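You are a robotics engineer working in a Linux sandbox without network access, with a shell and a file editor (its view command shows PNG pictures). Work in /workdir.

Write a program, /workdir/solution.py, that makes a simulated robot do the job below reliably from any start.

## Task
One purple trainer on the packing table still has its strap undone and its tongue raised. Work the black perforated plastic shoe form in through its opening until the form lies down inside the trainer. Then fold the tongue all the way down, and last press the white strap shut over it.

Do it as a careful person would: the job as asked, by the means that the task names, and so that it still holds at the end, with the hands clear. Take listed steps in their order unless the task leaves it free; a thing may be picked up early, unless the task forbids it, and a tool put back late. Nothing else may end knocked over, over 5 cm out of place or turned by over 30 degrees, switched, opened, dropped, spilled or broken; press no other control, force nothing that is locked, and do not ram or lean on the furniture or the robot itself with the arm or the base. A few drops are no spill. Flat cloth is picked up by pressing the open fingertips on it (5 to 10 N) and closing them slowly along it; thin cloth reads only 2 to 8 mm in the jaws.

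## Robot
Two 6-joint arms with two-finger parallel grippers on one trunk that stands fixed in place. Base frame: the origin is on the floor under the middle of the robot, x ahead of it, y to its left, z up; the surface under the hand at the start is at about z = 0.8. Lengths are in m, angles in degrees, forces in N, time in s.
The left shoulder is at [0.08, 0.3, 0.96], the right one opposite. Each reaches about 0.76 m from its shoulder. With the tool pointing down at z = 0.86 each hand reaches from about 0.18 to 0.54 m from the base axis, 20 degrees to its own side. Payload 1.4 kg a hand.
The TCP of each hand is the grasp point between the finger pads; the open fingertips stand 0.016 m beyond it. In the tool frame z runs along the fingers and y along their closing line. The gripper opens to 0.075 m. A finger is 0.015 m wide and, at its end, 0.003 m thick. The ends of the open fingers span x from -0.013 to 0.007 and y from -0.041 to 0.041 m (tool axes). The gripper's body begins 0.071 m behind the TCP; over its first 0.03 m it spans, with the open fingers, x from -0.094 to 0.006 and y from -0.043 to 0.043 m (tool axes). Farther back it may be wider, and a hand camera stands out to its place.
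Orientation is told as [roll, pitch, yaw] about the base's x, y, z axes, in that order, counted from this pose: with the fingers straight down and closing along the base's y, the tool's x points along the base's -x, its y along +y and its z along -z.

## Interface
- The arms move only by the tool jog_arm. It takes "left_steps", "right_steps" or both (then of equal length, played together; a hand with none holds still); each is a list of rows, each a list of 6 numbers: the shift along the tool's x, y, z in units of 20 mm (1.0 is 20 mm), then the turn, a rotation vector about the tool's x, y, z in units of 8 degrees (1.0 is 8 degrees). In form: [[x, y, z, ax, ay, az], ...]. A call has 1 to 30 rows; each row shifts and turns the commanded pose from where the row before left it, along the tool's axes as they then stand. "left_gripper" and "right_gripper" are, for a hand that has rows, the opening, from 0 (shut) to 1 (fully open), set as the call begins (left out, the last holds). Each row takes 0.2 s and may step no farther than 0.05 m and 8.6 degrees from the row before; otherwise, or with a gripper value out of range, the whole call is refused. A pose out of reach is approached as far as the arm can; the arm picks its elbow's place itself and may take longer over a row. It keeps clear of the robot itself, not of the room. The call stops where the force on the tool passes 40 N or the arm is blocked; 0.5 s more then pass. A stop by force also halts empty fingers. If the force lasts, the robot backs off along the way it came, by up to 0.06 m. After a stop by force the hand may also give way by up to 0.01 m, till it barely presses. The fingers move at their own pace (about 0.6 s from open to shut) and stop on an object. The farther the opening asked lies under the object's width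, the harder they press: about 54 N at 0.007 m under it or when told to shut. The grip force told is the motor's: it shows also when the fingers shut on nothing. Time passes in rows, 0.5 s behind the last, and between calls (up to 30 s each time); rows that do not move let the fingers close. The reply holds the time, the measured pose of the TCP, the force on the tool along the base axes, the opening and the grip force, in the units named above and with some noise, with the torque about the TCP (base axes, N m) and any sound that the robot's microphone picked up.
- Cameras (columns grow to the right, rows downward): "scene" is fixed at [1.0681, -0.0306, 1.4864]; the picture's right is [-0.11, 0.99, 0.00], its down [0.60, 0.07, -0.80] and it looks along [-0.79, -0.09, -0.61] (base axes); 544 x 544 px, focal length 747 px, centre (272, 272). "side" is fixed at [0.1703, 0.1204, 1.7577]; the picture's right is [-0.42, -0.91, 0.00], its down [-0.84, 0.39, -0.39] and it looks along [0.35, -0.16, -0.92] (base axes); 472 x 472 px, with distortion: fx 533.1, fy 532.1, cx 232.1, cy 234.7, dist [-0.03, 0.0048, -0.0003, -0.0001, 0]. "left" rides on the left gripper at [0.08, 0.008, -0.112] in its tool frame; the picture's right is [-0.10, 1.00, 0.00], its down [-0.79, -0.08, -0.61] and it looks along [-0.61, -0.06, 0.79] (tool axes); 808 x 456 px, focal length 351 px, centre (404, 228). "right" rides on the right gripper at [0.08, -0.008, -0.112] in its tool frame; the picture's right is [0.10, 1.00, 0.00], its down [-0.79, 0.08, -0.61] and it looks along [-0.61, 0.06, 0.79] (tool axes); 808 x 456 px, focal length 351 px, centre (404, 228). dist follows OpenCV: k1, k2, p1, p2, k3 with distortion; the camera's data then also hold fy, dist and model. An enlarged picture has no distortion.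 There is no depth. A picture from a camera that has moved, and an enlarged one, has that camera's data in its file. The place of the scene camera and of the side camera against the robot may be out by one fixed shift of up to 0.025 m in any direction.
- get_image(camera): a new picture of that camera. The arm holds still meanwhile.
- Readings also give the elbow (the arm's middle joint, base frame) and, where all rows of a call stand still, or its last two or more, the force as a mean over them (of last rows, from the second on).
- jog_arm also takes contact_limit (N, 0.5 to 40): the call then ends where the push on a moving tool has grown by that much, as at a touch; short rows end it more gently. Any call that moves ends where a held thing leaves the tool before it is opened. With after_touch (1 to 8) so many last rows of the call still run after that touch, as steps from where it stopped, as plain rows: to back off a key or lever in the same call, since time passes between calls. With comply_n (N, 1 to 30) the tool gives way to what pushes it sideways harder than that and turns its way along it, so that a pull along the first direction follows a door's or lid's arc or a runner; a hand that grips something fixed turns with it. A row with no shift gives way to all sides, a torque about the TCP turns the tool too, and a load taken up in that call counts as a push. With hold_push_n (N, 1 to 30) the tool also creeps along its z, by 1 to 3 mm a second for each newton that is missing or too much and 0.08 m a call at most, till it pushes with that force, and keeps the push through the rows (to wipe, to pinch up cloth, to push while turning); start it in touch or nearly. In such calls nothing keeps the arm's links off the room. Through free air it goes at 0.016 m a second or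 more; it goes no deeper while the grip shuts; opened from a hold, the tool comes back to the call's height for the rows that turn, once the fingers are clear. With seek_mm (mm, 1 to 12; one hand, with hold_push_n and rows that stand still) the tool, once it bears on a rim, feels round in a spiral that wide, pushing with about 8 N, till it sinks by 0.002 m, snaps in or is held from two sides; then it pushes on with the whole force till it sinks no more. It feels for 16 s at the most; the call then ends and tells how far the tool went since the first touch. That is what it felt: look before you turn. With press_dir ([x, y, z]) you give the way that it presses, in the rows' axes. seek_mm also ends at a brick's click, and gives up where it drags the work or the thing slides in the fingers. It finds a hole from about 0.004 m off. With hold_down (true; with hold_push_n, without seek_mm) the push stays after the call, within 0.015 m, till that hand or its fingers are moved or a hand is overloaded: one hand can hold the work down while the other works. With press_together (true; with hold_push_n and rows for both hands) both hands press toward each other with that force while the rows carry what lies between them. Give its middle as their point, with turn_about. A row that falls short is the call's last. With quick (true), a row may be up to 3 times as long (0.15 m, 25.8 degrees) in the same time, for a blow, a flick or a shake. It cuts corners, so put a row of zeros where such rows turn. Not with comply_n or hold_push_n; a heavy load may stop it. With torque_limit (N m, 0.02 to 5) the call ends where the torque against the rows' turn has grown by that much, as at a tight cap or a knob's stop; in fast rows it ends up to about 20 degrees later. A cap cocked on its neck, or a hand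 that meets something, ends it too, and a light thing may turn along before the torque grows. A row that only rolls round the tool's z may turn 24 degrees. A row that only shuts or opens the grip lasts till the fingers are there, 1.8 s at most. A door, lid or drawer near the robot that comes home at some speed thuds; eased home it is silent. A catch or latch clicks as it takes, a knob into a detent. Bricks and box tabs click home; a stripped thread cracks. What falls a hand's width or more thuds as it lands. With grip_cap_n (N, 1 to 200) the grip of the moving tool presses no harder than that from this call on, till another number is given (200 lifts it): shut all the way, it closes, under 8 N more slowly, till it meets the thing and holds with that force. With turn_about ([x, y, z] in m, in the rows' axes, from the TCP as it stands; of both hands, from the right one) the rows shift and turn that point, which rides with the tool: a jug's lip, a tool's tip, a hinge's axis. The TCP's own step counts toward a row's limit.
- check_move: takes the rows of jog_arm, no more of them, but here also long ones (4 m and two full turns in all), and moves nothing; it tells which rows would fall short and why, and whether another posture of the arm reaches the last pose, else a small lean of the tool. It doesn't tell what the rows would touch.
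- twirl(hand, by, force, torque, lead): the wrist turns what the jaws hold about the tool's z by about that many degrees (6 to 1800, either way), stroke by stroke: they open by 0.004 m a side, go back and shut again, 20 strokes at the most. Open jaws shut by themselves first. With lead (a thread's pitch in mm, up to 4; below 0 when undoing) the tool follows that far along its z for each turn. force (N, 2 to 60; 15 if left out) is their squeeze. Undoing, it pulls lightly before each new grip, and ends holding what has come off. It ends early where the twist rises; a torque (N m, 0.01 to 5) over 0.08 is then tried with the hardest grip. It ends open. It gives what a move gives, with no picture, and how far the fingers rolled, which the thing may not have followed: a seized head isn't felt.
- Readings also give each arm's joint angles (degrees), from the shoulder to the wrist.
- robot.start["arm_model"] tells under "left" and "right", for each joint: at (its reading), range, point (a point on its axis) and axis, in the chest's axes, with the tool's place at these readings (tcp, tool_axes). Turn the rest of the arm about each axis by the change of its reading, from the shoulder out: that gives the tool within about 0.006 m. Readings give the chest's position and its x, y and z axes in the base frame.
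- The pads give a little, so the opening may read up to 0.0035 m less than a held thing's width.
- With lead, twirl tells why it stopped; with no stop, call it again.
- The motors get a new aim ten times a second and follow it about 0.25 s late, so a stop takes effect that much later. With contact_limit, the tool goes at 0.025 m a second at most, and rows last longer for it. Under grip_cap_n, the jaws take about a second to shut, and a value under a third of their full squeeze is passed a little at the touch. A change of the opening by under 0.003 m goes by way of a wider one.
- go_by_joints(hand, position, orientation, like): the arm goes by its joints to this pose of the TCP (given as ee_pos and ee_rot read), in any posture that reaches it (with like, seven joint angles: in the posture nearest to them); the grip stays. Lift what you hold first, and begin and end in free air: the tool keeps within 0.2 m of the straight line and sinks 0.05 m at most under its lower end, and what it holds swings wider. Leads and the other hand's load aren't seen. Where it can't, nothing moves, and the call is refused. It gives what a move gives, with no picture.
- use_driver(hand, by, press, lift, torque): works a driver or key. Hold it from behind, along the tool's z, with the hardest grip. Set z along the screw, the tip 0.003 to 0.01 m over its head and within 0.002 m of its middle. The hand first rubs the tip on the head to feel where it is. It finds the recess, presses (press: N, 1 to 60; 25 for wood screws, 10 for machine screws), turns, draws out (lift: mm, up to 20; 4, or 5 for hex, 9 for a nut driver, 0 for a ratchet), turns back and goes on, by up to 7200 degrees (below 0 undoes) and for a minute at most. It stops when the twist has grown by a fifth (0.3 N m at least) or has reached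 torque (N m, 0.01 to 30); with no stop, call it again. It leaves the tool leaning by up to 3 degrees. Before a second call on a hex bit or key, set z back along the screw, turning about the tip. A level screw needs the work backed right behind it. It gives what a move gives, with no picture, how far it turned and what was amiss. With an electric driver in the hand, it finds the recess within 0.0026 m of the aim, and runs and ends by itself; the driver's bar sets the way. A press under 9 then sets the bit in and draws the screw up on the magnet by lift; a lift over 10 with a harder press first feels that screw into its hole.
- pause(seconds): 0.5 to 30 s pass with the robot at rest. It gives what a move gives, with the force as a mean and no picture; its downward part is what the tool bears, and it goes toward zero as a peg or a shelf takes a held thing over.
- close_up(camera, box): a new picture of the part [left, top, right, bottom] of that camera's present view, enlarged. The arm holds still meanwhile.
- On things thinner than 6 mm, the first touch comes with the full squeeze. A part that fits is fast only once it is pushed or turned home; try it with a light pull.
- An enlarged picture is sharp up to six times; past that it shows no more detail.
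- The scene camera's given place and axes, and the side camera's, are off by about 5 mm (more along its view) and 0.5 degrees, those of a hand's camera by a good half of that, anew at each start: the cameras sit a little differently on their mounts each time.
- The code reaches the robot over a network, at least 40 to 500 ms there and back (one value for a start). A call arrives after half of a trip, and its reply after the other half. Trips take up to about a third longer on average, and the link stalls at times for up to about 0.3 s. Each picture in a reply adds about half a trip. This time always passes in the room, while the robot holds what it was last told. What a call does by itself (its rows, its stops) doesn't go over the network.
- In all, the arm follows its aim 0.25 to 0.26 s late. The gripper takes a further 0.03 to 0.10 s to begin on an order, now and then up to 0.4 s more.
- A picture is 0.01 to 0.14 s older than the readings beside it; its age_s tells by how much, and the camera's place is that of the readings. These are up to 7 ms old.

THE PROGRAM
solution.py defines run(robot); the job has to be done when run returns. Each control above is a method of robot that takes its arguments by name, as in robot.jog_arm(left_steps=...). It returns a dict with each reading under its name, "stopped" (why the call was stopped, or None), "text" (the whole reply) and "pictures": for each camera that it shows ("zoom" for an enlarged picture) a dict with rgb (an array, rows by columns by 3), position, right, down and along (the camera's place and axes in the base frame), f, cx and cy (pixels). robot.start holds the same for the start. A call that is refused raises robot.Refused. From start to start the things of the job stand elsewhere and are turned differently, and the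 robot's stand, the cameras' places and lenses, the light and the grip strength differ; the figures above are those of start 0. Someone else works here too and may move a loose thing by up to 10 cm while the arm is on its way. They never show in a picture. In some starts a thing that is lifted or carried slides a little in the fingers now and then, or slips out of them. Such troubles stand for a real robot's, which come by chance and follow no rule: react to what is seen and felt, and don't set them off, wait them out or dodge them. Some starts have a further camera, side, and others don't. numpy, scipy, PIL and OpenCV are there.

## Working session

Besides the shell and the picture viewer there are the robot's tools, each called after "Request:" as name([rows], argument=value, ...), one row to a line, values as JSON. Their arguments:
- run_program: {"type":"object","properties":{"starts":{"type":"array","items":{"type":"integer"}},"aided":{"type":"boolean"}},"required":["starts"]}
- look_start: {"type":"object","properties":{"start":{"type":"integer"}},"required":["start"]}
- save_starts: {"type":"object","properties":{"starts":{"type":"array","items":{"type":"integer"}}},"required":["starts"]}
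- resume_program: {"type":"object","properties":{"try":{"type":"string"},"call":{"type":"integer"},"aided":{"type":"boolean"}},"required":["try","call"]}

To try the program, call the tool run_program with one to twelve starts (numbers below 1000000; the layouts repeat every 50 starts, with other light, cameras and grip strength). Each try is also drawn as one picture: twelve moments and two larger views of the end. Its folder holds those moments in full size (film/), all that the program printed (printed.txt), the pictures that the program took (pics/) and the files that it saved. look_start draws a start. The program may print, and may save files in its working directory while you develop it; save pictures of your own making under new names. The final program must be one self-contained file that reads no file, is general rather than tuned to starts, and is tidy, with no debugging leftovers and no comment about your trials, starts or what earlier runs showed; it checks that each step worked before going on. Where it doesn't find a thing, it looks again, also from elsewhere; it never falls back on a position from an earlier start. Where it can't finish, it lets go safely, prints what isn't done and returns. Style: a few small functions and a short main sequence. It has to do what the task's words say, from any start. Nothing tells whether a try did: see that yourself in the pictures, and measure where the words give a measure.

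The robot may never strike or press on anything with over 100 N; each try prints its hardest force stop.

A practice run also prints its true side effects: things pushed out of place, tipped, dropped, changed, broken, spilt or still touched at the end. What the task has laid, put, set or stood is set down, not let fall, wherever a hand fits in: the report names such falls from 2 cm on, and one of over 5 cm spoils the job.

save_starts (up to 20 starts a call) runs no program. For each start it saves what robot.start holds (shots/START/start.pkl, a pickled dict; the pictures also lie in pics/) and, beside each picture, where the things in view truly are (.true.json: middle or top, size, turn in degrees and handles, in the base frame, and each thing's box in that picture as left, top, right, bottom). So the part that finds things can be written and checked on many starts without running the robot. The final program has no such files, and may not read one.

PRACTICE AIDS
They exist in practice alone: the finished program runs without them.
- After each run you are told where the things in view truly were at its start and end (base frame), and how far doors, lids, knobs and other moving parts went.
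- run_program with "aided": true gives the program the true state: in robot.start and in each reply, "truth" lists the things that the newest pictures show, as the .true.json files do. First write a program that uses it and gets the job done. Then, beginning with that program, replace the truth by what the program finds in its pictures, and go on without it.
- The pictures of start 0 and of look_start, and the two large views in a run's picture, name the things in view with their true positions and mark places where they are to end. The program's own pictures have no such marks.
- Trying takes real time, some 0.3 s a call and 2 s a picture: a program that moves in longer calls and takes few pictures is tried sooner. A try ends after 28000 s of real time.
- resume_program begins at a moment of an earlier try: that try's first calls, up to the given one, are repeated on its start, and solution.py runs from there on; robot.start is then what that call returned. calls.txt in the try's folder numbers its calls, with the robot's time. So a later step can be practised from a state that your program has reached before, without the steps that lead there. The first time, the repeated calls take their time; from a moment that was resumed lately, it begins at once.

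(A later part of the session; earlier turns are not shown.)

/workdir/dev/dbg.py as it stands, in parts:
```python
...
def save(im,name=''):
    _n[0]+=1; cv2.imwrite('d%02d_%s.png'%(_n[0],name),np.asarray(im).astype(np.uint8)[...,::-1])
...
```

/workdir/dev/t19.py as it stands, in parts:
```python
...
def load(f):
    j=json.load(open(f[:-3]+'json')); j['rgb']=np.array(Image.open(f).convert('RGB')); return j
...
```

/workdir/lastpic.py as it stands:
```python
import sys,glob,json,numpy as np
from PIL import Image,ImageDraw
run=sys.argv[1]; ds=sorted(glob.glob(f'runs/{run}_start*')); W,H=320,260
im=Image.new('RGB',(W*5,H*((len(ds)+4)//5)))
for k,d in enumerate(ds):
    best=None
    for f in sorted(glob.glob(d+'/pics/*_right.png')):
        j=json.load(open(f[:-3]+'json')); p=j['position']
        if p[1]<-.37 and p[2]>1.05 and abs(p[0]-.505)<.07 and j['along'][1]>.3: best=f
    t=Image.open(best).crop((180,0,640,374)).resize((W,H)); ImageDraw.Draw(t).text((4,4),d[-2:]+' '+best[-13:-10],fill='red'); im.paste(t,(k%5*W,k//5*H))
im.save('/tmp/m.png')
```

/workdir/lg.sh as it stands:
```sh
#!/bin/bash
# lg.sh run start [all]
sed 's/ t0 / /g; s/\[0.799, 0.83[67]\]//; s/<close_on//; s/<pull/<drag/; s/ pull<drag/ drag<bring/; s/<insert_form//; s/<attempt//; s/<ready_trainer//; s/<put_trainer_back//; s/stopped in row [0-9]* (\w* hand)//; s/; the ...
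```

View /workdir/runs/082_start311/film.png

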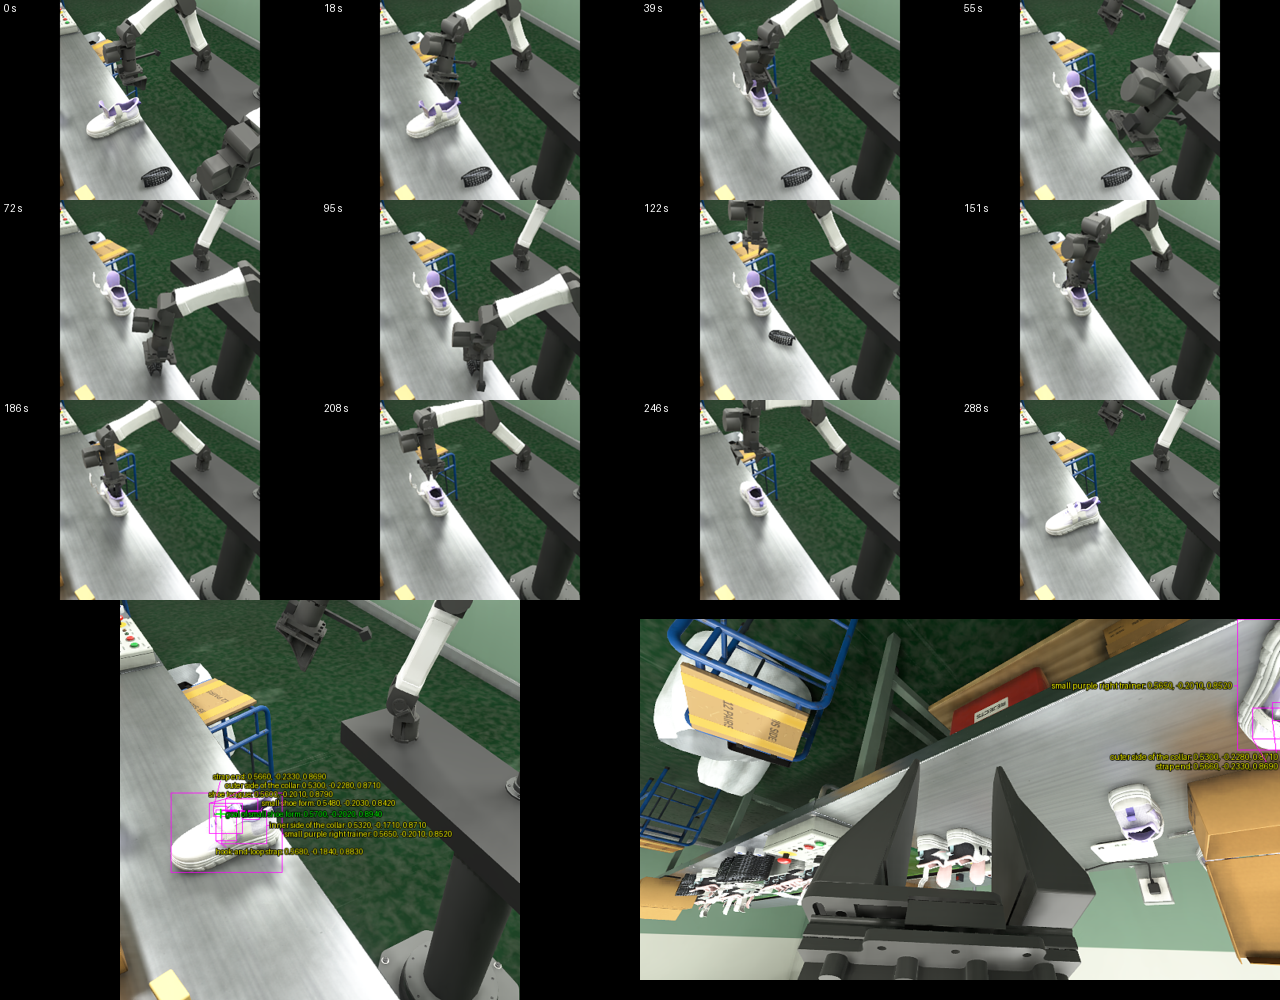

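```bash
cd /workdir && python3 lastpic.py 082 && ls runs/082_start311 runs/082_start311/film && ls runs/082_start311/pics | grep png | tr '\n' ' '
```

```text
runs/082_start311:
calls.txt
film
film.png
pics
printed.txt
solution.py

runs/082_start311/film:
00_0s.png
01_18s.png
02_39s.png
03_55s.png
04_72s.png
05_95s.png
06_122s.png
07_151s.png
08_186s.png
09_208s.png
10_246s.png
11_288s.png
000_left.png 000_right.png 000_scene.png 000_side.png 005_side.png 008_right.png 012_right.png 027_side.png 031_left.png 036_left.png 050_left.png 054_left.png 073_right.png 077_right.png 081_right.png 090_right.png 093_right.png 095_right.png 096_right.png 107_right.png 118_right.png 138_right.png 142_right.png 155_right.png 158_right.png 159_zoom.png 163_right.png 175_right.png 176_zoom.png 
```

View /tmp/m.png

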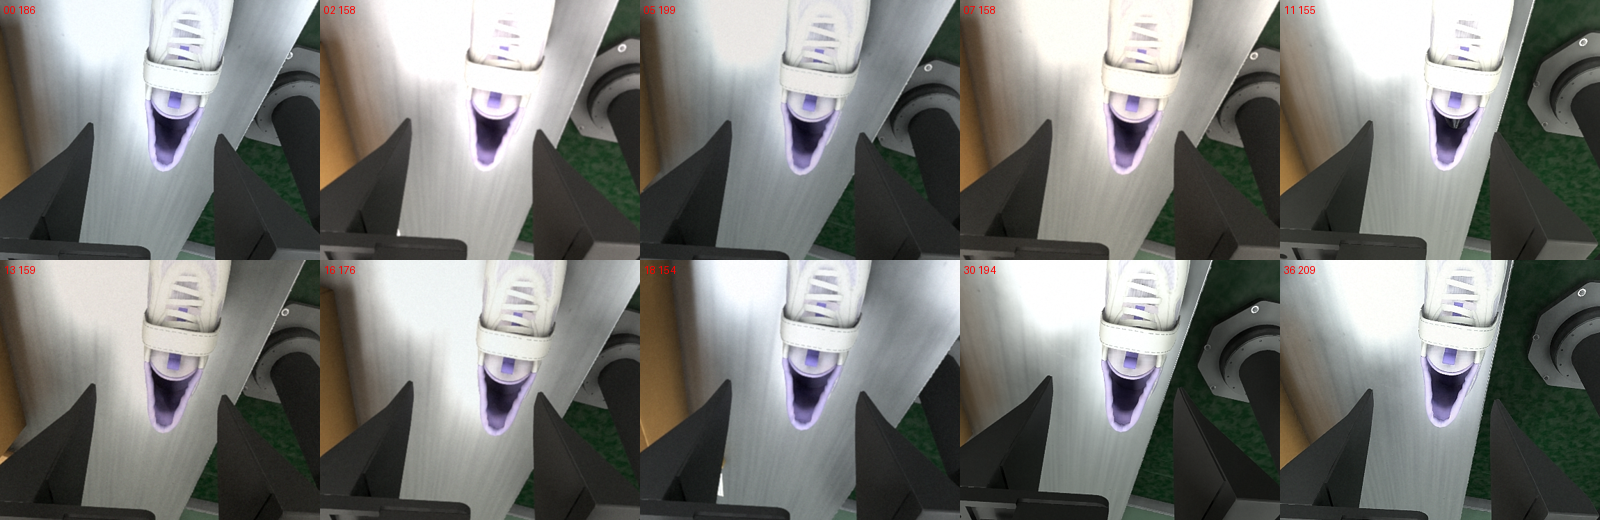

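```bash
cd /workdir && python3 - <<'E'
from PIL import Image,ImageDraw
import glob,json
def surveys(d):
    out=[]
    for f in sorted(glob.glob(d+'/pics/*_right.png')):
        j=json.load(open(f[:-3]+'json')); p=j['position']
        if p[1]<-.37 and p[2]>1.05 and abs(p[0]-.505)<.07 and j['along'][1]>.3: out.append(f)
    return out
ds=['runs/082_start311','runs/081_start133','runs/082_start307']
im=Image.new('RGB',(300*5,330*3))
for r,d in enumerate(ds):
    fs=surveys(d)[-5:]
    for c,f in enumerate(fs):
        t=Image.open(f).crop((320,60,520,280)).resize((300,330),Image.LANCZOS); ImageDraw.Draw(t).text((3,3),f[-26:],fill='red'); im.paste(t,(c*300,r*330))
im.save('/tmp/m.png')
E
./lg.sh 081 133 | grep -n -i -E "lead_form|trace|seat|colour" | cut -c1-200 | head -40
```

```text
28:colour purple
37:168s r lead_form<enter [-0.1 -0.7 0.5] w1 F-5 | shoe [0.5 -.313] 174 form [-46 -64 165] y-10 t29 [.921 1.009]
39:169s r lead_form<enter [-0.8 -1 0.6] w1 F-3 | shoe [0.5 -.313] 174 form [-44 -67 165] y-10 t29 [.922 1.009]
42:180s r lead_form<enter [19 15.8 30.9] w1 F10 | shoe [.521 -.316 .858] 177 t9 form [3 -12 83] y-15 t26 [.84 .925] ci 5.1
44:187s r lead_form<carry_form [-0.7 -2 -0.8] w10 F0 | shoe [.51 -.314] 172 form [5 -14 45] y-8 t10 [.822 .868] st 87.4
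48:colour black
50:204s r trace<press [-2 -34 57] w16 F15 | shoe [.51 -.314] 172 form [5 -14 44] y-8 t8 [.822 .867] st 87.5
51:205s r trace<press [1 -31 65] w16 F0 | shoe [.51 -.314] 172 form [5 -14 44] y-8 t8 [.821 .868] st 87.5
52:seat 57
56:colour black
58:224s r trace<press [-0 -12 89] w20 F13 | shoe [.51 -.314] 172 form [5 -13 44] y-7 t8 [.819 .869] tg -0 st 87.5
59:226s r trace<press [0 -13 96] w20 F-3 | shoe [.51 -.314] 172 form [5 -13 44] y-7 t8 [.819 .869] tg -0 st 87.6
62:233s r trace<press [-2 -7 96] w10 F16 | shoe [.51 -.314] 172 form [5 -13 44] y-7 t8 [.819 .869] tg -0 st 87.6
67:colour purple
71:colour purple
73:260s r trace<press [8 4 90] w0 F17 | shoe [.51 -.314] 172 form [5 -13 44] y-7 t8 [.819 .868] tg -0 st -0.0
74:261s r trace<press [16 3 97] w0 F-1 | shoe [.51 -.314] 172 form [5 -13 44] y-7 t8 [.819 .869] tg -0 st -0.0
79:colour white
```

View /tmp/m.png

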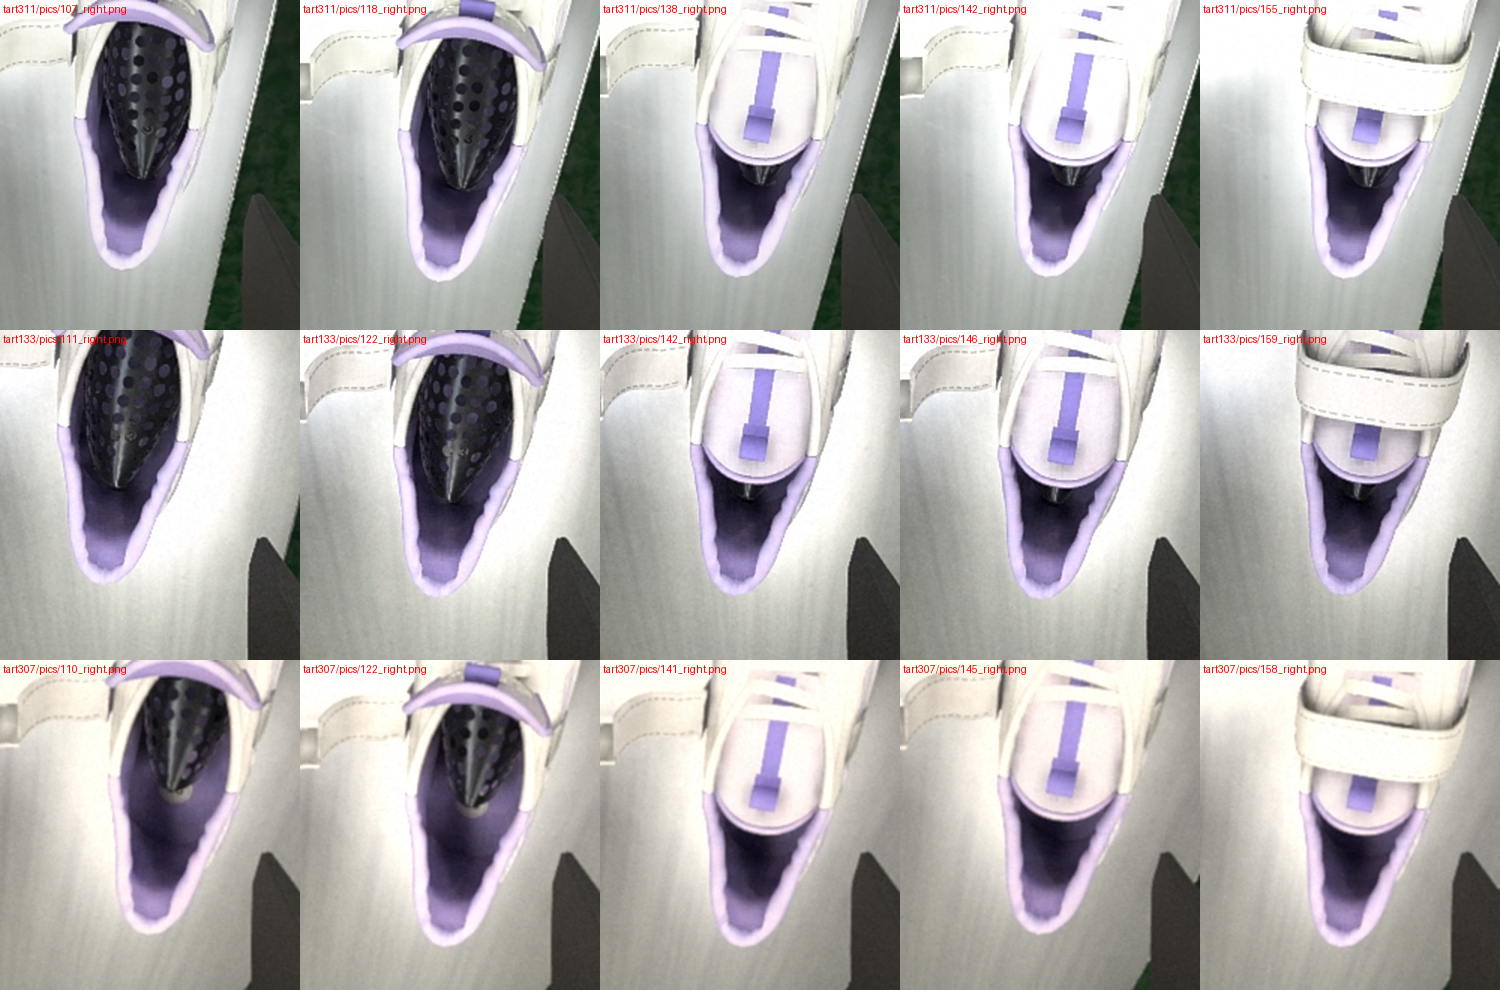

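Request:
run_program(starts=[401,403,404,406,408,409,410,412,414,415,417,419])

```text
start 401: the program ran to its end; ended at 299 s after 148 calls; force stops 0; side effects: none; picture: runs/083_start401/film.png
truly, at the start (base frame, m): small shoe form middle [0.45, 0.177, 0.818], turned 94.0 degrees; small purple right trainer middle [0.51, -0.066, 0.852], turned -111.0 degrees; shoe tongue middle [0.541, -0.078, 0.903], turned to 75.0 degrees (shut 0.0, open 75.0); hook-and-loop strap middle [0.534, -0.011, 0.882], turned to 88.0 degrees (shut 0.0, open 88.0); outer side of the collar middle [0.469, -0.081, 0.871], turned to -0.0 degrees (shut 0.0, open 28.0); inner side of the collar middle [0.488, -0.028, 0.871], turned to -0.0 degrees (shut 0.0, open 28.0); strap end middle [0.541, 0.008, 0.936], turned to 70.4 degrees (shut 0.0, open 70.0); check card middle [0.73, 0.24, 0.8], turned -88.0 degrees; crepe rubber block middle [0.71, 0.11, 0.81], turned -78.0 degrees; small purple left trainer middle [0.801, -0.355, 0.852], turned -86.0 degrees
truly, at the end (base frame, m): small shoe form middle [0.5, -0.072, 0.84], turned -112.0 degrees; small purple right trainer middle [0.503, -0.071, 0.852], turned -112.0 degrees; shoe tongue middle [0.499, -0.07, 0.879], turned to -0.0 degrees (shut 0.0, open 75.0); hook-and-loop strap middle [0.512, -0.056, 0.883], turned to -0.0 degrees (shut 0.0, open 88.0)
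truly, parts that move: shoe tongue turns from 0 (shut) to 75 (open) degrees: 75 at the start, -0 to 75 on the way, -0 at the end; hook-and-loop strap turns from 0 (shut) to 88 (open) degrees: 88 at the start, -0 to 88 on the way, -0 at the end; outer side of the collar turns from 0 (shut) to 28 (open) degrees: -0 at the start, -0 to -0 on the way, -0 at the end; inner side of the collar turns from 0 (shut) to 28 (open) degrees: -0 at the start, -0 to 1.3 on the way, -0 at the end; strap end turns from 0 (shut) to 70 (open) degrees: 70.4 at the start, -0 to 70.4 on the way, -0 at the end; outer side of the collar turns from 0 (shut) to 28 (open) degrees: -0 at the start, -0 to -0 on the way, -0 at the end; outer side of the collar turns from 0 (shut) to 28 (open) degrees: -0 at the start, -0 to -0 on the way, -0 at the end; outer side of the collar turns from 0 (shut) to 28 (open) degrees: -0 at the start, -0 to -0 on the way, -0 at the end

start 403: the program ran to its end; ended at 291 s after 133 calls; force stops 0; side effects: none; picture: runs/083_start403/film.png
truly, at the start (base frame, m): small shoe form middle [0.403, 0.075, 0.818], turned 164.0 degrees; small purple right trainer middle [0.524, -0.285, 0.852], turned -6.0 degrees; shoe tongue middle [0.528, -0.252, 0.903], turned to 75.0 degrees (shut 0.0, open 75.0); hook-and-loop strap middle [0.465, -0.276, 0.882], turned to 88.0 degrees (shut 0.0, open 88.0); strap end middle [0.445, -0.273, 0.936], turned to 70.4 degrees (shut 0.0, open 70.0); inner side of the collar middle [0.493, -0.316, 0.871], turned to -0.0 degrees (shut 0.0, open 28.0); outer side of the collar middle [0.549, -0.321, 0.871], turned to -0.0 degrees (shut 0.0, open 28.0); check card middle [0.68, 0.14, 0.8], turned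 -88.0 degrees; top drawer middle [0.612, 0.53, 0.661], slid to 0.0 (shut 0.0, open 0.415); crepe rubber block middle [0.66, 0.01, 0.81], turned -78.0 degrees; outer side of the collar middle [0.715, -0.429, 0.871], turned to -0.0 degrees (shut 0.0, open 28.0); rubber stamp middle [0.82, 0.19, 0.838], turned -85.0 degrees
truly, at the end (base frame, m): small shoe form middle [0.526, -0.271, 0.839], turned -2.0 degrees; small purple right trainer middle [0.52, -0.29, 0.852], turned 0.0 degrees; shoe tongue middle [0.521, -0.294, 0.879], turned to -0.0 degrees (shut 0.0, open 75.0); hook-and-loop strap middle [0.503, -0.287, 0.883], turned to -0.0 degrees (shut 0.0, open 88.0); inner side of the collar middle [0.493, -0.324, 0.871], turned to -0.0 degrees (shut 0.0, open 28.0); outer side of the collar middle [0.549, -0.323, 0.871], turned to -0.0 degrees (shut 0.0, open 28.0); strap end middle [0.552, -0.287, 0.869], turned to -0.0 degrees (shut 0.0, open 70.0)
truly, parts that move: shoe tongue turns from 0 (shut) to 75 (open) degrees: 75 at the start, -0 to 75 on the way, -0 at the end; hook-and-loop strap turns from 0 (shut) to 88 (open) degrees: 88 at the start, -0 to 88 on the way, -0 at the end; strap end turns from 0 (shut) to 70 (open) degrees: 70.4 at the start, -0 to 70.4 on the way, -0 at the end; inner side of the collar turns from 0 (shut) to 28 (open) degrees: -0 at the start, -0 to -0 on the way, -0 at the end; outer side of the collar turns from 0 (shut) to 28 (open) degrees: -0 at the start, -0 to -0 on the way, -0 at the end; top drawer slides from 0 (shut) to 415 (open) mm: 0 at the start, 0 to 0 on the way, 0 at the end; outer side of the collar turns from 0 (shut) to 28 (open) degrees: -0 at the start, -0 to -0 on the way, -0 at the end; outer side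 of the collar turns from 0 (shut) to 28 (open) degrees: -0 at the start, -0 to -0 on the way, -0 at the end

start 404: the program ran to its end; ended at 525 s after 264 calls; force stops 0; side effects: none; picture: runs/083_start404/film.png
truly, at the start (base frame, m): small shoe form middle [0.606, 0.163, 0.818], turned 63.0 degrees; small purple right trainer middle [0.644, -0.12, 0.852], turned 89.0 degrees; shoe tongue middle [0.611, -0.118, 0.903], turned to 75.0 degrees (shut 0.0, open 75.0); hook-and-loop strap middle [0.64, -0.179, 0.882], turned to 88.0 degrees (shut 0.0, open 88.0); strap end middle [0.639, -0.2, 0.936], turned to 70.4 degrees (shut 0.0, open 70.0); inner side of the collar middle [0.677, -0.148, 0.871], turned to -0.0 degrees (shut 0.0, open 28.0); outer side of the collar middle [0.678, -0.092, 0.871], turned to -0.0 degrees (shut 0.0, open 28.0); check card middle [0.78, 0.14, 0.8], turned -88.0 degrees; outer side of the collar middle [0.815, -0.429, 0.871], turned to -0.0 degrees (shut 0.0, open 28.0); top drawer middle [0.712, 0.53, 0.661], slid to 0.0 (shut 0.0, open 0.415)
truly, at the end (base frame, m): small shoe form middle [0.65, -0.127, 0.843], turned 91.0 degrees; small purple right trainer middle [0.645, -0.129, 0.852], turned 88.0 degrees; shoe tongue middle [0.65, -0.128, 0.879], turned to -0.0 degrees (shut 0.0, open 75.0); hook-and-loop strap middle [0.642, -0.146, 0.883], turned to -0.0 degrees (shut 0.0, open 88.0)
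truly, parts that move: shoe tongue turns from 0 (shut) to 75 (open) degrees: 75 at the start, -0 to 75 on the way, -0 at the end; hook-and-loop strap turns from 0 (shut) to 88 (open) degrees: 88 at the start, 0 to 88 on the way, -0 at the end; strap end turns from 0 (shut) to 70 (open) degrees: 70.4 at the start, 70.4 to 70.4 on the way, 70.4 at the end; inner side of the collar turns from 0 (shut) to 28 (open) degrees: -0 at the start, -0 to -0 on the way, -0 at the end; outer side of the collar turns from 0 (shut) to 28 (open) degrees: -0 at the start, -0 to -0 on the way, -0 at the end; outer side of the collar turns from 0 (shut) to 28 (open) degrees: -0 at the start, -0 to -0 on the way, -0 at the end; top drawer slides from 0 (shut) to 415 (open) mm: 0 at the start, 0 to 0 on the way, 0 at the end; shoe tongue turns from 0 (shut) to 75 (open) degrees: 75 at the start, 75 to 75 on the way, 75 at the end
insert_form: the shoe form does not get to its place

start 406: the program ran to its end; ended at 356 s after 152 calls; force stops 0; side effects: none; picture: runs/083_start406/film.png
truly, at the start (base frame, m): small shoe form middle [0.583, 0.02, 0.818], turned -81.0 degrees; small purple right trainer middle [0.593, -0.196, 0.852], turned -48.0 degrees; shoe tongue middle [0.618, -0.174, 0.903], turned to 75.0 degrees (shut 0.0, open 75.0); hook-and-loop strap middle [0.555, -0.15, 0.882], turned to 88.0 degrees (shut 0.0, open 88.0); inner side of the collar middle [0.55, -0.198, 0.871], turned to -0.0 degrees (shut 0.0, open 28.0); outer side of the collar middle [0.588, -0.24, 0.871], turned to -0.0 degrees (shut 0.0, open 28.0); strap end middle [0.542, -0.134, 0.936], turned to 70.4 degrees (shut 0.0, open 70.0); check card middle [0.73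, 0.14, 0.8], turned -88.0 degrees; outer side of the collar middle [0.765, -0.429, 0.871], turned to -0.0 degrees (shut 0.0, open 28.0); inner side of the collar middle [0.77, -0.485, 0.871], turned to -0.0 degrees (shut 0.0, open 28.0); top drawer middle [0.662, 0.53, 0.661], slid to 0.0 (shut 0.0, open 0.415); strap end middle [0.802, -0.423, 0.869], turned to -0.0 degrees (shut 0.0, open 70.0); shoe tongue middle [0.797, -0.455, 0.879], turned to -0.0 degrees (shut 0.0, open 75.0); small purple left trainer middle [0.801, -0.455, 0.852], turned -86.0 degrees; crepe rubber block middle [0.71, 0.01, 0.81], turned -78.0 degrees
truly, at the end (base frame, m): small shoe form middle [0.585, -0.215, 0.84], turned -47.0 degrees; small purple right trainer middle [0.589, -0.208, 0.852], turned -47.0 degrees; shoe tongue middle [0.587, -0.212, 0.879], turned to -0.0 degrees (shut 0.0, open 75.0); hook-and-loop strap middle [0.58, -0.194, 0.883], turned to -0.0 degrees (shut 0.0, open 88.0); inner side of the collar middle [0.546, -0.211, 0.871], turned to -0.0 degrees (shut 0.0, open 28.0); outer side of the collar middle [0.584, -0.252, 0.871], turned to -0.0 degrees (shut 0.0, open 28.0)
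truly, parts that move: shoe tongue turns from 0 (shut) to 75 (open) degrees: 75 at the start, 75 to 75 on the way, 75 at the end; hook-and-loop strap turns from 0 (shut) to 88 (open) degrees: 88 at the start, -0 to 88 on the way, -0 at the end; inner side of the collar turns from 0 (shut) to 28 (open) degrees: -0 at the start, -0 to -0 on the way, -0 at the end; outer side of the collar turns from 0 (shut) to 28 (open) degrees: -0 at the start, -0 to -0 on the way, -0 at the end; strap end turns from 0 (shut) to 70 (open) degrees: 70.4 at the start, 70.4 to 70.4 on the way, 70.4 at the end; outer side of the collar turns from 0 (shut) to 28 (open) degrees: -0 at the start, -0 to -0 on the way, -0 at the end; inner side of the collar turns from 0 (shut) to 28 (open) degrees: -0 at the start, -0 to -0 on the way, -0 at the end; top drawer slides from 0 (shut) to 415 (open) mm: 0 at the start, 0 to 0 on the way, 0 at the end

start 408: the program ran to its end; ended at 305 s after 147 calls; force stops 0; side effects: none; picture: runs/083_start408/film.png
truly, at the start (base frame, m): small shoe form middle [0.555, -0.015, 0.818], turned 7.0 degrees; small purple right trainer middle [0.511, -0.279, 0.852], turned 10.0 degrees; shoe tongue middle [0.506, -0.246, 0.903], turned to 75.0 degrees (shut 0.0, open 75.0); hook-and-loop strap middle [0.452, -0.287, 0.882], turned to 88.0 degrees (shut 0.0, open 88.0); strap end middle [0.432, -0.29, 0.936], turned to 70.4 degrees (shut 0.0, open 70.0); inner side of the collar middle [0.49, -0.317, 0.871], turned to -0.0 degrees (shut 0.0, open 28.0); outer side of the collar middle [0.545, -0.307, 0.871], turned to -0.0 degrees (shut 0.0, open 28.0); check card middle [0.68, 0.14, 0.8], turned -88.0 degrees; top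 drawer middle [0.612, 0.53, 0.661], slid to 0.0 (shut 0.0, open 0.415); crepe rubber block middle [0.66, 0.01, 0.81], turned -78.0 degrees; outer side of the collar middle [0.715, -0.429, 0.871], turned to -0.0 degrees (shut 0.0, open 28.0); rubber stamp middle [0.82, 0.19, 0.838], turned -85.0 degrees
truly, at the end (base frame, m): small shoe form middle [0.51, -0.265, 0.84], turned 6.0 degrees; small purple right trainer middle [0.509, -0.268, 0.852], turned 9.0 degrees; shoe tongue middle [0.51, -0.272, 0.879], turned to -0.0 degrees (shut 0.0, open 75.0); hook-and-loop strap middle [0.492, -0.268, 0.883], turned to -0.0 degrees (shut 0.0, open 88.0); inner side of the collar middle [0.487, -0.306, 0.871], turned to -0.0 degrees (shut 0.0, open 28.0); outer side of the collar middle [0.543, -0.296, 0.871], turned to -0.0 degrees (shut 0.0, open 28.0); strap end middle [0.54, -0.26, 0.869], turned to -0.0 degrees (shut 0.0, open 70.0)
truly, parts that move: shoe tongue turns from 0 (shut) to 75 (open) degrees: 75 at the start, -0 to 75 on the way, -0 at the end; hook-and-loop strap turns from 0 (shut) to 88 (open) degrees: 88 at the start, -0 to 88 on the way, -0 at the end; strap end turns from 0 (shut) to 70 (open) degrees: 70.4 at the start, -0 to 70.4 on the way, -0 at the end; inner side of the collar turns from 0 (shut) to 28 (open) degrees: -0 at the start, -0 to -0 on the way, -0 at the end; outer side of the collar turns from 0 (shut) to 28 (open) degrees: -0 at the start, -0 to -0 on the way, -0 at the end; top drawer slides from 0 (shut) to 415 (open) mm: 0 at the start, 0 to 0 on the way, 0 at the end; outer side of the collar turns from 0 (shut) to 28 (open) degrees: -0 at the start, -0 to -0 on the way, -0 at the end; outer side of the collar turns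 from 0 (shut) to 28 (open) degrees: -0 at the start, -0 to -0 on the way, -0 at the end

start 409: the program ran to its end; ended at 262 s after 131 calls; force stops 0; side effects: none; picture: runs/083_start409/film.png
truly, at the start (base frame, m): small shoe form middle [0.548, 0.139, 0.818], turned -46.0 degrees; small purple right trainer middle [0.482, -0.105, 0.852], turned -137.0 degrees; shoe tongue middle [0.504, -0.13, 0.903], turned to 75.0 degrees (shut 0.0, open 75.0); hook-and-loop strap middle [0.528, -0.067, 0.882], turned to 88.0 degrees (shut 0.0, open 88.0); outer side of the collar middle [0.438, -0.101, 0.871], turned to -0.0 degrees (shut 0.0, open 28.0); inner side of the collar middle [0.479, -0.062, 0.871], turned to -0.0 degrees (shut 0.0, open 28.0); strap end middle [0.543, -0.053, 0.936], turned to 70.4 degrees (shut 0.0, open 70.0); check card middle [0.73, 0.24, 0.8], turned -88.0 degrees; outer side of the collar middle [0.765, -0.329, 0.871], turned to -0.0 degrees (shut 0.0, open 28.0); crepe rubber block middle [0.71, 0.11, 0.81], turned -78.0 degrees; inner side of the collar middle [0.77, -0.385, 0.871], turned to -0.0 degrees (shut 0.0, open 28.0); shoe tongue middle [0.797, -0.355, 0.879], turned to -0.0 degrees (shut 0.0, open 75.0); strap end middle [0.802, -0.323, 0.869], turned to -0.0 degrees (shut 0.0, open 70.0); small purple left trainer middle [0.801, -0.355, 0.852], turned -86.0 degrees; hook-and-loop strap middle [0.805, -0.372, 0.883], turned to -0.0 degrees (shut 0.0, open 88.0)
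truly, at the end (base frame, m): small shoe form middle [0.489, -0.116, 0.84], turned -138.0 degrees; small purple right trainer middle [0.481, -0.108, 0.852], turned -138.0 degrees; shoe tongue middle [0.477, -0.105, 0.879], turned to -0.0 degrees (shut 0.0, open 75.0); hook-and-loop strap middle [0.495, -0.098, 0.883], turned to 0.0 degrees (shut 0.0, open 88.0); strap end middle [0.459, -0.132, 0.869], turned to 0.0 degrees (shut 0.0, open 70.0); outer side of the collar middle [0.437, -0.103, 0.871], turned to -0.0 degrees (shut 0.0, open 28.0)
truly, parts that move: shoe tongue turns from 0 (shut) to 75 (open) degrees: 75 at the start, 75 to 75 on the way, 75 at the end; hook-and-loop strap turns from 0 (shut) to 88 (open) degrees: 88 at the start, 88 to 88 on the way, 88 at the end; outer side of the collar turns from 0 (shut) to 28 (open) degrees: -0 at the start, -0 to -0 on the way, -0 at the end; inner side of the collar turns from 0 (shut) to 28 (open) degrees: -0 at the start, -0 to -0 on the way, -0 at the end; strap end turns from 0 (shut) to 70 (open) degrees: 70.4 at the start, 70.4 to 70.4 on the way, 70.4 at the end; outer side of the collar turns from 0 (shut) to 28 (open) degrees: -0 at the start, -0 to -0 on the way, -0 at the end; inner side of the collar turns from 0 (shut) to 28 (open) degrees: -0 at the start, -0 to -0 on the way, -0 at the end; shoe tongue turns from 0 (shut) to 75 (open) degrees: -0 at the start, -0 to -0 on the way, -0 at the end

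start 410: the program ran to its end; ended at 339 s after 165 calls; force stops 0; side effects: none; picture: runs/083_start410/film.png
truly, at the start (base frame, m): small shoe form middle [0.514, 0.036, 0.818], turned 97.0 degrees; small purple right trainer middle [0.543, -0.149, 0.852], turned -11.0 degrees; shoe tongue middle [0.551, -0.117, 0.903], turned to 75.0 degrees (shut 0.0, open 75.0); hook-and-loop strap middle [0.485, -0.135, 0.882], turned to 88.0 degrees (shut 0.0, open 88.0); inner side of the collar middle [0.51, -0.177, 0.871], turned to -0.0 degrees (shut 0.0, open 28.0); strap end middle [0.466, -0.13, 0.936], turned to 70.4 degrees (shut 0.0, open 70.0); outer side of the collar middle [0.565, -0.187, 0.871], turned to -0.0 degrees (shut 0.0, open 28.0); check card middle [0.73, 0.19, 0.8], turned -88.0 degrees; outer side of the collar middle [0.765, -0.379, 0.871], turned to -0.0 degrees (shut 0.0, open 28.0); inner side of the collar middle [0.77, -0.435, 0.871], turned to -0.0 degrees (shut 0.0, open 28.0); crepe rubber block middle [0.71, 0.06, 0.81], turned -78.0 degrees; strap end middle [0.802, -0.373, 0.869], turned to -0.0 degrees (shut 0.0, open 70.0); shoe tongue middle [0.797, -0.405, 0.879], turned to -0.0 degrees (shut 0.0, open 75.0); small purple left trainer middle [0.801, -0.405, 0.852], turned -86.0 degrees; top drawer middle [0.662, 0.58, 0.661], slid to 0.0 (shut 0.0, open 0.415)
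truly, at the end (base frame, m): small shoe form middle [0.546, -0.158, 0.84], turned -9.0 degrees; small purple right trainer middle [0.541, -0.165, 0.852], turned -11.0 degrees; shoe tongue middle [0.541, -0.169, 0.879], turned to -0.0 degrees (shut 0.0, open 75.0); hook-and-loop strap middle [0.525, -0.159, 0.883], turned to -0.0 degrees (shut 0.0, open 88.0); inner side of the collar middle [0.508, -0.193, 0.871], turned to -0.0 degrees (shut 0.0, open 28.0); outer side of the collar middle [0.563, -0.203, 0.871], turned to -0.0 degrees (shut 0.0, open 28.0)
truly, parts that move: shoe tongue turns from 0 (shut) to 75 (open) degrees: 75 at the start, 75 to 75 on the way, 75 at the end; hook-and-loop strap turns from 0 (shut) to 88 (open) degrees: 88 at the start, -0 to 88 on the way, -0 at the end; inner side of the collar turns from 0 (shut) to 28 (open) degrees: -0 at the start, -0 to -0 on the way, -0 at the end; strap end turns from 0 (shut) to 70 (open) degrees: 70.4 at the start, 70.4 to 70.4 on the way, 70.4 at the end; outer side of the collar turns from 0 (shut) to 28 (open) degrees: -0 at the start, -0 to -0 on the way, -0 at the end; outer side of the collar turns from 0 (shut) to 28 (open) degrees: -0 at the start, -0 to -0 on the way, -0 at the end; inner side of the collar turns from 0 (shut) to 28 (open) degrees: -0 at the start, -0 to -0 on the way, -0 at the end; strap end turns from 0 (shut) to 70 (open) degrees: -0 at the start, -0 to -0 on the way, -0 at the end

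start 412: the program ran to its end; ended at 299 s after 160 calls; force stops 0; side effects: none; picture: runs/083_start412/film.png
truly, at the start (base frame, m): small shoe form middle [0.563, 0.195, 0.818], turned -129.0 degrees; small purple right trainer middle [0.611, -0.186, 0.852], turned 145.0 degrees; shoe tongue middle [0.592, -0.212, 0.903], turned to 75.0 degrees (shut 0.0, open 75.0); hook-and-loop strap middle [0.659, -0.222, 0.882], turned to 88.0 degrees (shut 0.0, open 88.0); outer side of the collar middle [0.606, -0.142, 0.871], turned to -0.0 degrees (shut 0.0, open 28.0); inner side of the collar middle [0.653, -0.173, 0.871], turned to -0.0 degrees (shut 0.0, open 28.0); strap end middle [0.675, -0.234, 0.936], turned to 70.4 degrees (shut 0.0, open 70.0); check card middle [0.78, 0.19, 0.8], turned -88.0 degrees; outer side of the collar middle [0.815, -0.379, 0.871], turned to -0.0 degrees (shut 0.0, open 28.0); crepe rubber block middle [0.76, 0.06, 0.81], turned -78.0 degrees
truly, at the end (base frame, m): small shoe form middle [0.617, -0.181, 0.84], turned 141.0 degrees; small purple right trainer middle [0.617, -0.186, 0.852], turned 145.0 degrees; shoe tongue middle [0.619, -0.181, 0.879], turned to -0.0 degrees (shut 0.0, open 75.0); hook-and-loop strap middle [0.629, -0.197, 0.883], turned to -0.0 degrees (shut 0.0, open 88.0)
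truly, parts that move: shoe tongue turns from 0 (shut) to 75 (open) degrees: 75 at the start, -0 to 75 on the way, -0 at the end; hook-and-loop strap turns from 0 (shut) to 88 (open) degrees: 88 at the start, -0 to 88 on the way, -0 at the end; outer side of the collar turns from 0 (shut) to 28 (open) degrees: -0 at the start, -0 to -0 on the way, -0 at the end; inner side of the collar turns from 0 (shut) to 28 (open) degrees: -0 at the start, -0 to 13.7 on the way, -0 at the end; strap end turns from 0 (shut) to 70 (open) degrees: 70.4 at the start, -0 to 70.4 on the way, -0 at the end; outer side of the collar turns from 0 (shut) to 28 (open) degrees: -0 at the start, -0 to -0 on the way, -0 at the end; shoe box lid turns from 0 (shut) to 125 (open) degrees: 108 at the start, 108 to 108 on the way, 108 at the end; outer side of the collar turns from 0 (shut) to 28 (open) degrees: 15.8 at the start, 15.8 to 15.8 on the way, 15.8 at the end

start 414: the program ran to its end; ended at 380 s after 188 calls; force stops 0; side effects: none; picture: runs/083_start414/film.png
truly, at the start (base frame, m): small shoe form middle [0.605, 0.258, 0.818], turned -6.0 degrees; small purple right trainer middle [0.516, -0.039, 0.852], turned 118.0 degrees; shoe tongue middle [0.487, -0.054, 0.903], turned to 75.0 degrees (shut 0.0, open 75.0); hook-and-loop strap middle [0.542, -0.093, 0.882], turned to 88.0 degrees (shut 0.0, open 88.0); strap end middle [0.552, -0.111, 0.936], turned to 70.4 degrees (shut 0.0, open 70.0); inner side of the collar middle [0.559, -0.047, 0.871], turned to -0.0 degrees (shut 0.0, open 28.0); outer side of the collar middle [0.532, 0.002, 0.871], turned to -0.0 degrees (shut 0.0, open 28.0); check card middle [0.73, 0.24, 0.8], turned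 -88.0 degrees; crepe rubber block middle [0.71, 0.11, 0.81], turned -78.0 degrees; small purple left trainer middle [0.801, -0.355, 0.852], turned -86.0 degrees
truly, at the end (base frame, m): small shoe form middle [0.513, -0.04, 0.84], turned 120.0 degrees; small purple right trainer middle [0.516, -0.041, 0.852], turned 119.0 degrees; shoe tongue middle [0.519, -0.038, 0.879], turned to -0.0 degrees (shut 0.0, open 75.0); hook-and-loop strap middle [0.522, -0.057, 0.883], turned to -0.0 degrees (shut 0.0, open 88.0)
truly, parts that move: shoe tongue turns from 0 (shut) to 75 (open) degrees: 75 at the start, -0 to 75 on the way, -0 at the end; hook-and-loop strap turns from 0 (shut) to 88 (open) degrees: 88 at the start, -0 to 88 on the way, -0 at the end; strap end turns from 0 (shut) to 70 (open) degrees: 70.4 at the start, -0 to 70.4 on the way, -0 at the end; inner side of the collar turns from 0 (shut) to 28 (open) degrees: -0 at the start, -0 to -0 on the way, -0 at the end; outer side of the collar turns from 0 (shut) to 28 (open) degrees: -0 at the start, -0 to 5.8 on the way, -0 at the end; top drawer slides from 0 (shut) to 415 (open) mm: 0 at the start, 0 to 0 on the way, 0 at the end; outer side of the collar turns from 0 (shut) to 28 (open) degrees: -0 at the start, -0 to 9.1 on the way, 9.1 at the end; outer side of the collar turns from 0 (shut) to 28 (open) degrees: -0 at the start, -0 to -0 on the way, -0 at the end
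insert_form: the shoe form is not where it was

start 415: the program ran to its end; ended at 338 s after 149 calls; force stops 0; side effects: none; picture: runs/083_start415/film.png
truly, at the start (base frame, m): small shoe form middle [0.563, 0.056, 0.818], turned 133.0 degrees; small purple right trainer middle [0.587, -0.138, 0.852], turned -62.0 degrees; shoe tongue middle [0.616, -0.123, 0.903], turned to 75.0 degrees (shut 0.0, open 75.0); hook-and-loop strap middle [0.561, -0.084, 0.882], turned to 88.0 degrees (shut 0.0, open 88.0); outer side of the collar middle [0.571, -0.179, 0.871], turned to -0.0 degrees (shut 0.0, open 28.0); inner side of the collar middle [0.544, -0.129, 0.871], turned to -0.0 degrees (shut 0.0, open 28.0); strap end middle [0.552, -0.066, 0.936], turned to 70.4 degrees (shut 0.0, open 70.0); check card middle [0.73, 0.19, 0.8], turned -88.0 degrees; outer side of the collar middle [0.765, -0.379, 0.871], turned to -0.0 degrees (shut 0.0, open 28.0); inner side of the collar middle [0.77, -0.435, 0.871], turned to -0.0 degrees (shut 0.0, open 28.0); crepe rubber block middle [0.71, 0.06, 0.81], turned -78.0 degrees; strap end middle [0.802, -0.373, 0.869], turned to -0.0 degrees (shut 0.0, open 70.0); shoe tongue middle [0.797, -0.405, 0.879], turned to -0.0 degrees (shut 0.0, open 75.0); small purple left trainer middle [0.801, -0.405, 0.852], turned -86.0 degrees; hook-and-loop strap middle [0.805, -0.422, 0.883], turned to -0.0 degrees (shut 0.0, open 88.0); top drawer middle [0.662, 0.58, 0.661], slid to 0.0 (shut 0.0, open 0.415)
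truly, at the end (base frame, m): small shoe form middle [0.591, -0.144, 0.84], turned -67.0 degrees; small purple right trainer middle [0.584, -0.146, 0.852], turned -66.0 degrees; shoe tongue middle [0.58, -0.148, 0.879], turned to -0.0 degrees (shut 0.0, open 75.0); hook-and-loop strap middle [0.579, -0.129, 0.883], turned to -0.0 degrees (shut 0.0, open 88.0); outer side of the collar middle [0.565, -0.186, 0.871], turned to -0.0 degrees (shut 0.0, open 28.0)
truly, parts that move: shoe tongue turns from 0 (shut) to 75 (open) degrees: 75 at the start, 75 to 75 on the way, 75 at the end; hook-and-loop strap turns from 0 (shut) to 88 (open) degrees: 88 at the start, 88 to 88 on the way, 88 at the end; outer side of the collar turns from 0 (shut) to 28 (open) degrees: -0 at the start, -0 to -0 on the way, -0 at the end; inner side of the collar turns from 0 (shut) to 28 (open) degrees: -0 at the start, -0 to -0 on the way, -0 at the end; strap end turns from 0 (shut) to 70 (open) degrees: 70.4 at the start, 70.4 to 70.4 on the way, 70.4 at the end; outer side of the collar turns from 0 (shut) to 28 (open) degrees: -0 at the start, -0 to -0 on the way, -0 at the end; inner side of the collar turns from 0 (shut) to 28 (open) degrees: -0 at the start, -0 to -0 on the way, -0 at the end; strap end turns from 0 (shut) to 70 (open) degrees: -0 at the start, -0 to -0 on the way, -0 at the end

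start 417: the program ran to its end; ended at 275 s after 140 calls; force stops 0; side effects: none; picture: runs/083_start417/film.png
truly, at the start (base frame, m): small shoe form middle [0.477, 0.036, 0.818], turned -75.0 degrees; small purple right trainer middle [0.586, -0.142, 0.852], turned 119.0 degrees; shoe tongue middle [0.557, -0.157, 0.903], turned to 75.0 degrees (shut 0.0, open 75.0); hook-and-loop strap middle [0.613, -0.195, 0.882], turned to 88.0 degrees (shut 0.0, open 88.0); strap end middle [0.622, -0.213, 0.936], turned to 70.4 degrees (shut 0.0, open 70.0); inner side of the collar middle [0.629, -0.15, 0.871], turned to -0.0 degrees (shut 0.0, open 28.0); outer side of the collar middle [0.602, -0.1, 0.871], turned to -0.0 degrees (shut 0.0, open 28.0); check card middle [0.73, 0.19, 0.8], turned -88.0 degrees; outer side of the collar middle [0.765, -0.379, 0.871], turned to -0.0 degrees (shut 0.0, open 28.0); crepe rubber block middle [0.71, 0.06, 0.81], turned -78.0 degrees; strap end middle [0.802, -0.373, 0.869], turned to -0.0 degrees (shut 0.0, open 70.0); small purple left trainer middle [0.801, -0.405, 0.852], turned -86.0 degrees; top drawer middle [0.662, 0.58, 0.661], slid to 0.0 (shut 0.0, open 0.415)
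truly, at the end (base frame, m): small shoe form middle [0.588, -0.149, 0.84], turned 122.0 degrees; small purple right trainer middle [0.584, -0.153, 0.852], turned 119.0 degrees; shoe tongue middle [0.588, -0.151, 0.879], turned to -0.0 degrees (shut 0.0, open 75.0); hook-and-loop strap middle [0.59, -0.169, 0.883], turned to -0.0 degrees (shut 0.0, open 88.0)
truly, parts that move: shoe tongue turns from 0 (shut) to 75 (open) degrees: 75 at the start, -0 to 75 on the way, -0 at the end; hook-and-loop strap turns from 0 (shut) to 88 (open) degrees: 88 at the start, -0 to 88 on the way, -0 at the end; strap end turns from 0 (shut) to 70 (open) degrees: 70.4 at the start, 70.4 to 70.4 on the way, 70.4 at the end; inner side of the collar turns from 0 (shut) to 28 (open) degrees: -0 at the start, -0 to 13.2 on the way, -0 at the end; outer side of the collar turns from 0 (shut) to 28 (open) degrees: -0 at the start, -0 to -0 on the way, -0 at the end; outer side of the collar turns from 0 (shut) to 28 (open) degrees: -0 at the start, -0 to -0 on the way, -0 at the end; strap end turns from 0 (shut) to 70 (open) degrees: -0 at the start, -0 to -0 on the way, -0 at the end; top drawer slides from 0 (shut) to 415 (open) mm: 0 at the start, 0 to 0 on the way, 0 at the end
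insert_form: the shoe form is not where it was

start 419: the program ran to its end; ended at 393 s after 179 calls; force stops 0; side effects: none; picture: runs/083_start419/film.png
truly, at the start (base frame, m): small shoe form middle [0.549, 0.218, 0.818], turned 103.0 degrees; small purple right trainer middle [0.555, -0.058, 0.852], turned 127.0 degrees; shoe tongue middle [0.528, -0.077, 0.903], turned to 75.0 degrees (shut 0.0, open 75.0); hook-and-loop strap middle [0.589, -0.107, 0.882], turned to 88.0 degrees (shut 0.0, open 88.0); strap end middle [0.601, -0.123, 0.936], turned to 70.4 degrees (shut 0.0, open 70.0); inner side of the collar middle [0.599, -0.059, 0.871], turned to -0.0 degrees (shut 0.0, open 28.0); outer side of the collar middle [0.564, -0.014, 0.871], turned to -0.0 degrees (shut 0.0, open 28.0); check card middle [0.73, 0.24, 0.8], turned -88.0 degrees; outer side of the collar middle [0.765, -0.329, 0.871], turned to -0.0 degrees (shut 0.0, open 28.0); crepe rubber block middle [0.71, 0.11, 0.81], turned -78.0 degrees; inner side of the collar middle [0.77, -0.385, 0.871], turned to -0.0 degrees (shut 0.0, open 28.0); shoe tongue middle [0.797, -0.355, 0.879], turned to -0.0 degrees (shut 0.0, open 75.0); strap end middle [0.802, -0.323, 0.869], turned to -0.0 degrees (shut 0.0, open 70.0); small purple left trainer middle [0.801, -0.355, 0.852], turned -86.0 degrees; hook-and-loop strap middle [0.805, -0.372, 0.883], turned to -0.0 degrees (shut 0.0, open 88.0)
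truly, at the end (base frame, m): small shoe form middle [0.555, -0.064, 0.84], turned 128.0 degrees; small purple right trainer middle [0.562, -0.059, 0.852], turned 127.0 degrees; shoe tongue middle [0.565, -0.056, 0.879], turned to -0.0 degrees (shut 0.0, open 75.0); hook-and-loop strap middle [0.57, -0.074, 0.883], turned to -0.0 degrees (shut 0.0, open 88.0)
truly, parts that move: shoe tongue turns from 0 (shut) to 75 (open) degrees: 75 at the start, 75 to 75 on the way, 75 at the end; hook-and-loop strap turns from 0 (shut) to 88 (open) degrees: 88 at the start, 88 to 88 on the way, 88 at the end; strap end turns from 0 (shut) to 70 (open) degrees: 70.4 at the start, 70.4 to 70.4 on the way, 70.4 at the end; inner side of the collar turns from 0 (shut) to 28 (open) degrees: -0 at the start, -0 to -0 on the way, -0 at the end; outer side of the collar turns from 0 (shut) to 28 (open) degrees: -0 at the start, -0 to -0 on the way, -0 at the end; outer side of the collar turns from 0 (shut) to 28 (open) degrees: -0 at the start, -0 to -0 on the way, -0 at the end; inner side of the collar turns from 0 (shut) to 28 (open) degrees: -0 at the start, -0 to -0 on the way, -0 at the end; shoe tongue turns from 0 (shut) to 75 (open) degrees: -0 at the start, -0 to -0 on the way, -0 at the end
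```

```bash
cd /workdir && ls runs/083_start404/pics | grep png | tr '\n' ' '; echo; python3 - <<'E'
from PIL import Image,ImageDraw
import glob,json
d='runs/083_start404'
fs=[f for f in sorted(glob.glob(d+'/pics/*.png')) if int(f.split('/')[-1][:3])>25][:36]
W,H=269,152
im=Image.new('RGB',(W*6,H*6))
for k,f in enumerate(fs):
    t=Image.open(f).resize((W,H),Image.LANCZOS); ImageDraw.Draw(t).text((3,3),f.split('/')[-1],fill='red'); im.paste(t,(k%6*W,k//6*H))
im.save('/tmp/m.png')
E
head -c 600 runs/083_start404/calls.txt
```

```text
000_left.png 000_right.png 000_scene.png 000_side.png 005_side.png 009_right.png 014_right.png 027_right.png 031_right.png 044_side.png 048_left.png 052_left.png 065_left.png 069_left.png 083_left.png 084_zoom.png 087_left.png 099_left.png 103_left.png 116_left.png 120_left.png 138_right.png 141_right.png 156_left.png 160_left.png 175_right.png 179_right.png 193_right.png 194_zoom.png 198_right.png 202_right.png 211_right.png 213_right.png 215_right.png 216_right.png 227_right.png 228_zoom.png 238_right.png 257_right.png 261_right.png 273_right.png 275_right.png 279_right.png 289_right.png 293_right.png 303_right.png 
1 5.5 s jog_arm
2 11.0 s jog_arm
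3 11.2 s get_image
4 19.4 s jog_arm
5 22.1 s jog_arm
6 22.3 s get_image
7 23.6 s jog_arm
8 24.5 s jog_arm
9 25.4 s jog_arm
10 25.6 s get_image
11 28.1 s jog_arm
12 30.8 s jog_arm
13 31.8 s jog_arm
14 34.3 s jog_arm
15 35.6 s jog_arm
16 36.7 s jog_arm
17 38.5 s jog_arm
18 45.8 s jog_arm
19 46.8 s jog_arm
20 47.1 s get_image
21 48.7 s jog_arm
22 49.6 s jog_arm
23 50.5 s jog_arm
24 50.7 s get_image
25 53.1 s jog_arm
26 56.2 s jog_arm
27 57.2 s jog_arm
28 63.5 s jog_arm
29 64.8 s jog_arm
30 65.9 s jog_arm
31 67.6 s jog_arm
32 74.3 s jog_arm
33 75.4 s jog_arm
34 75.
```

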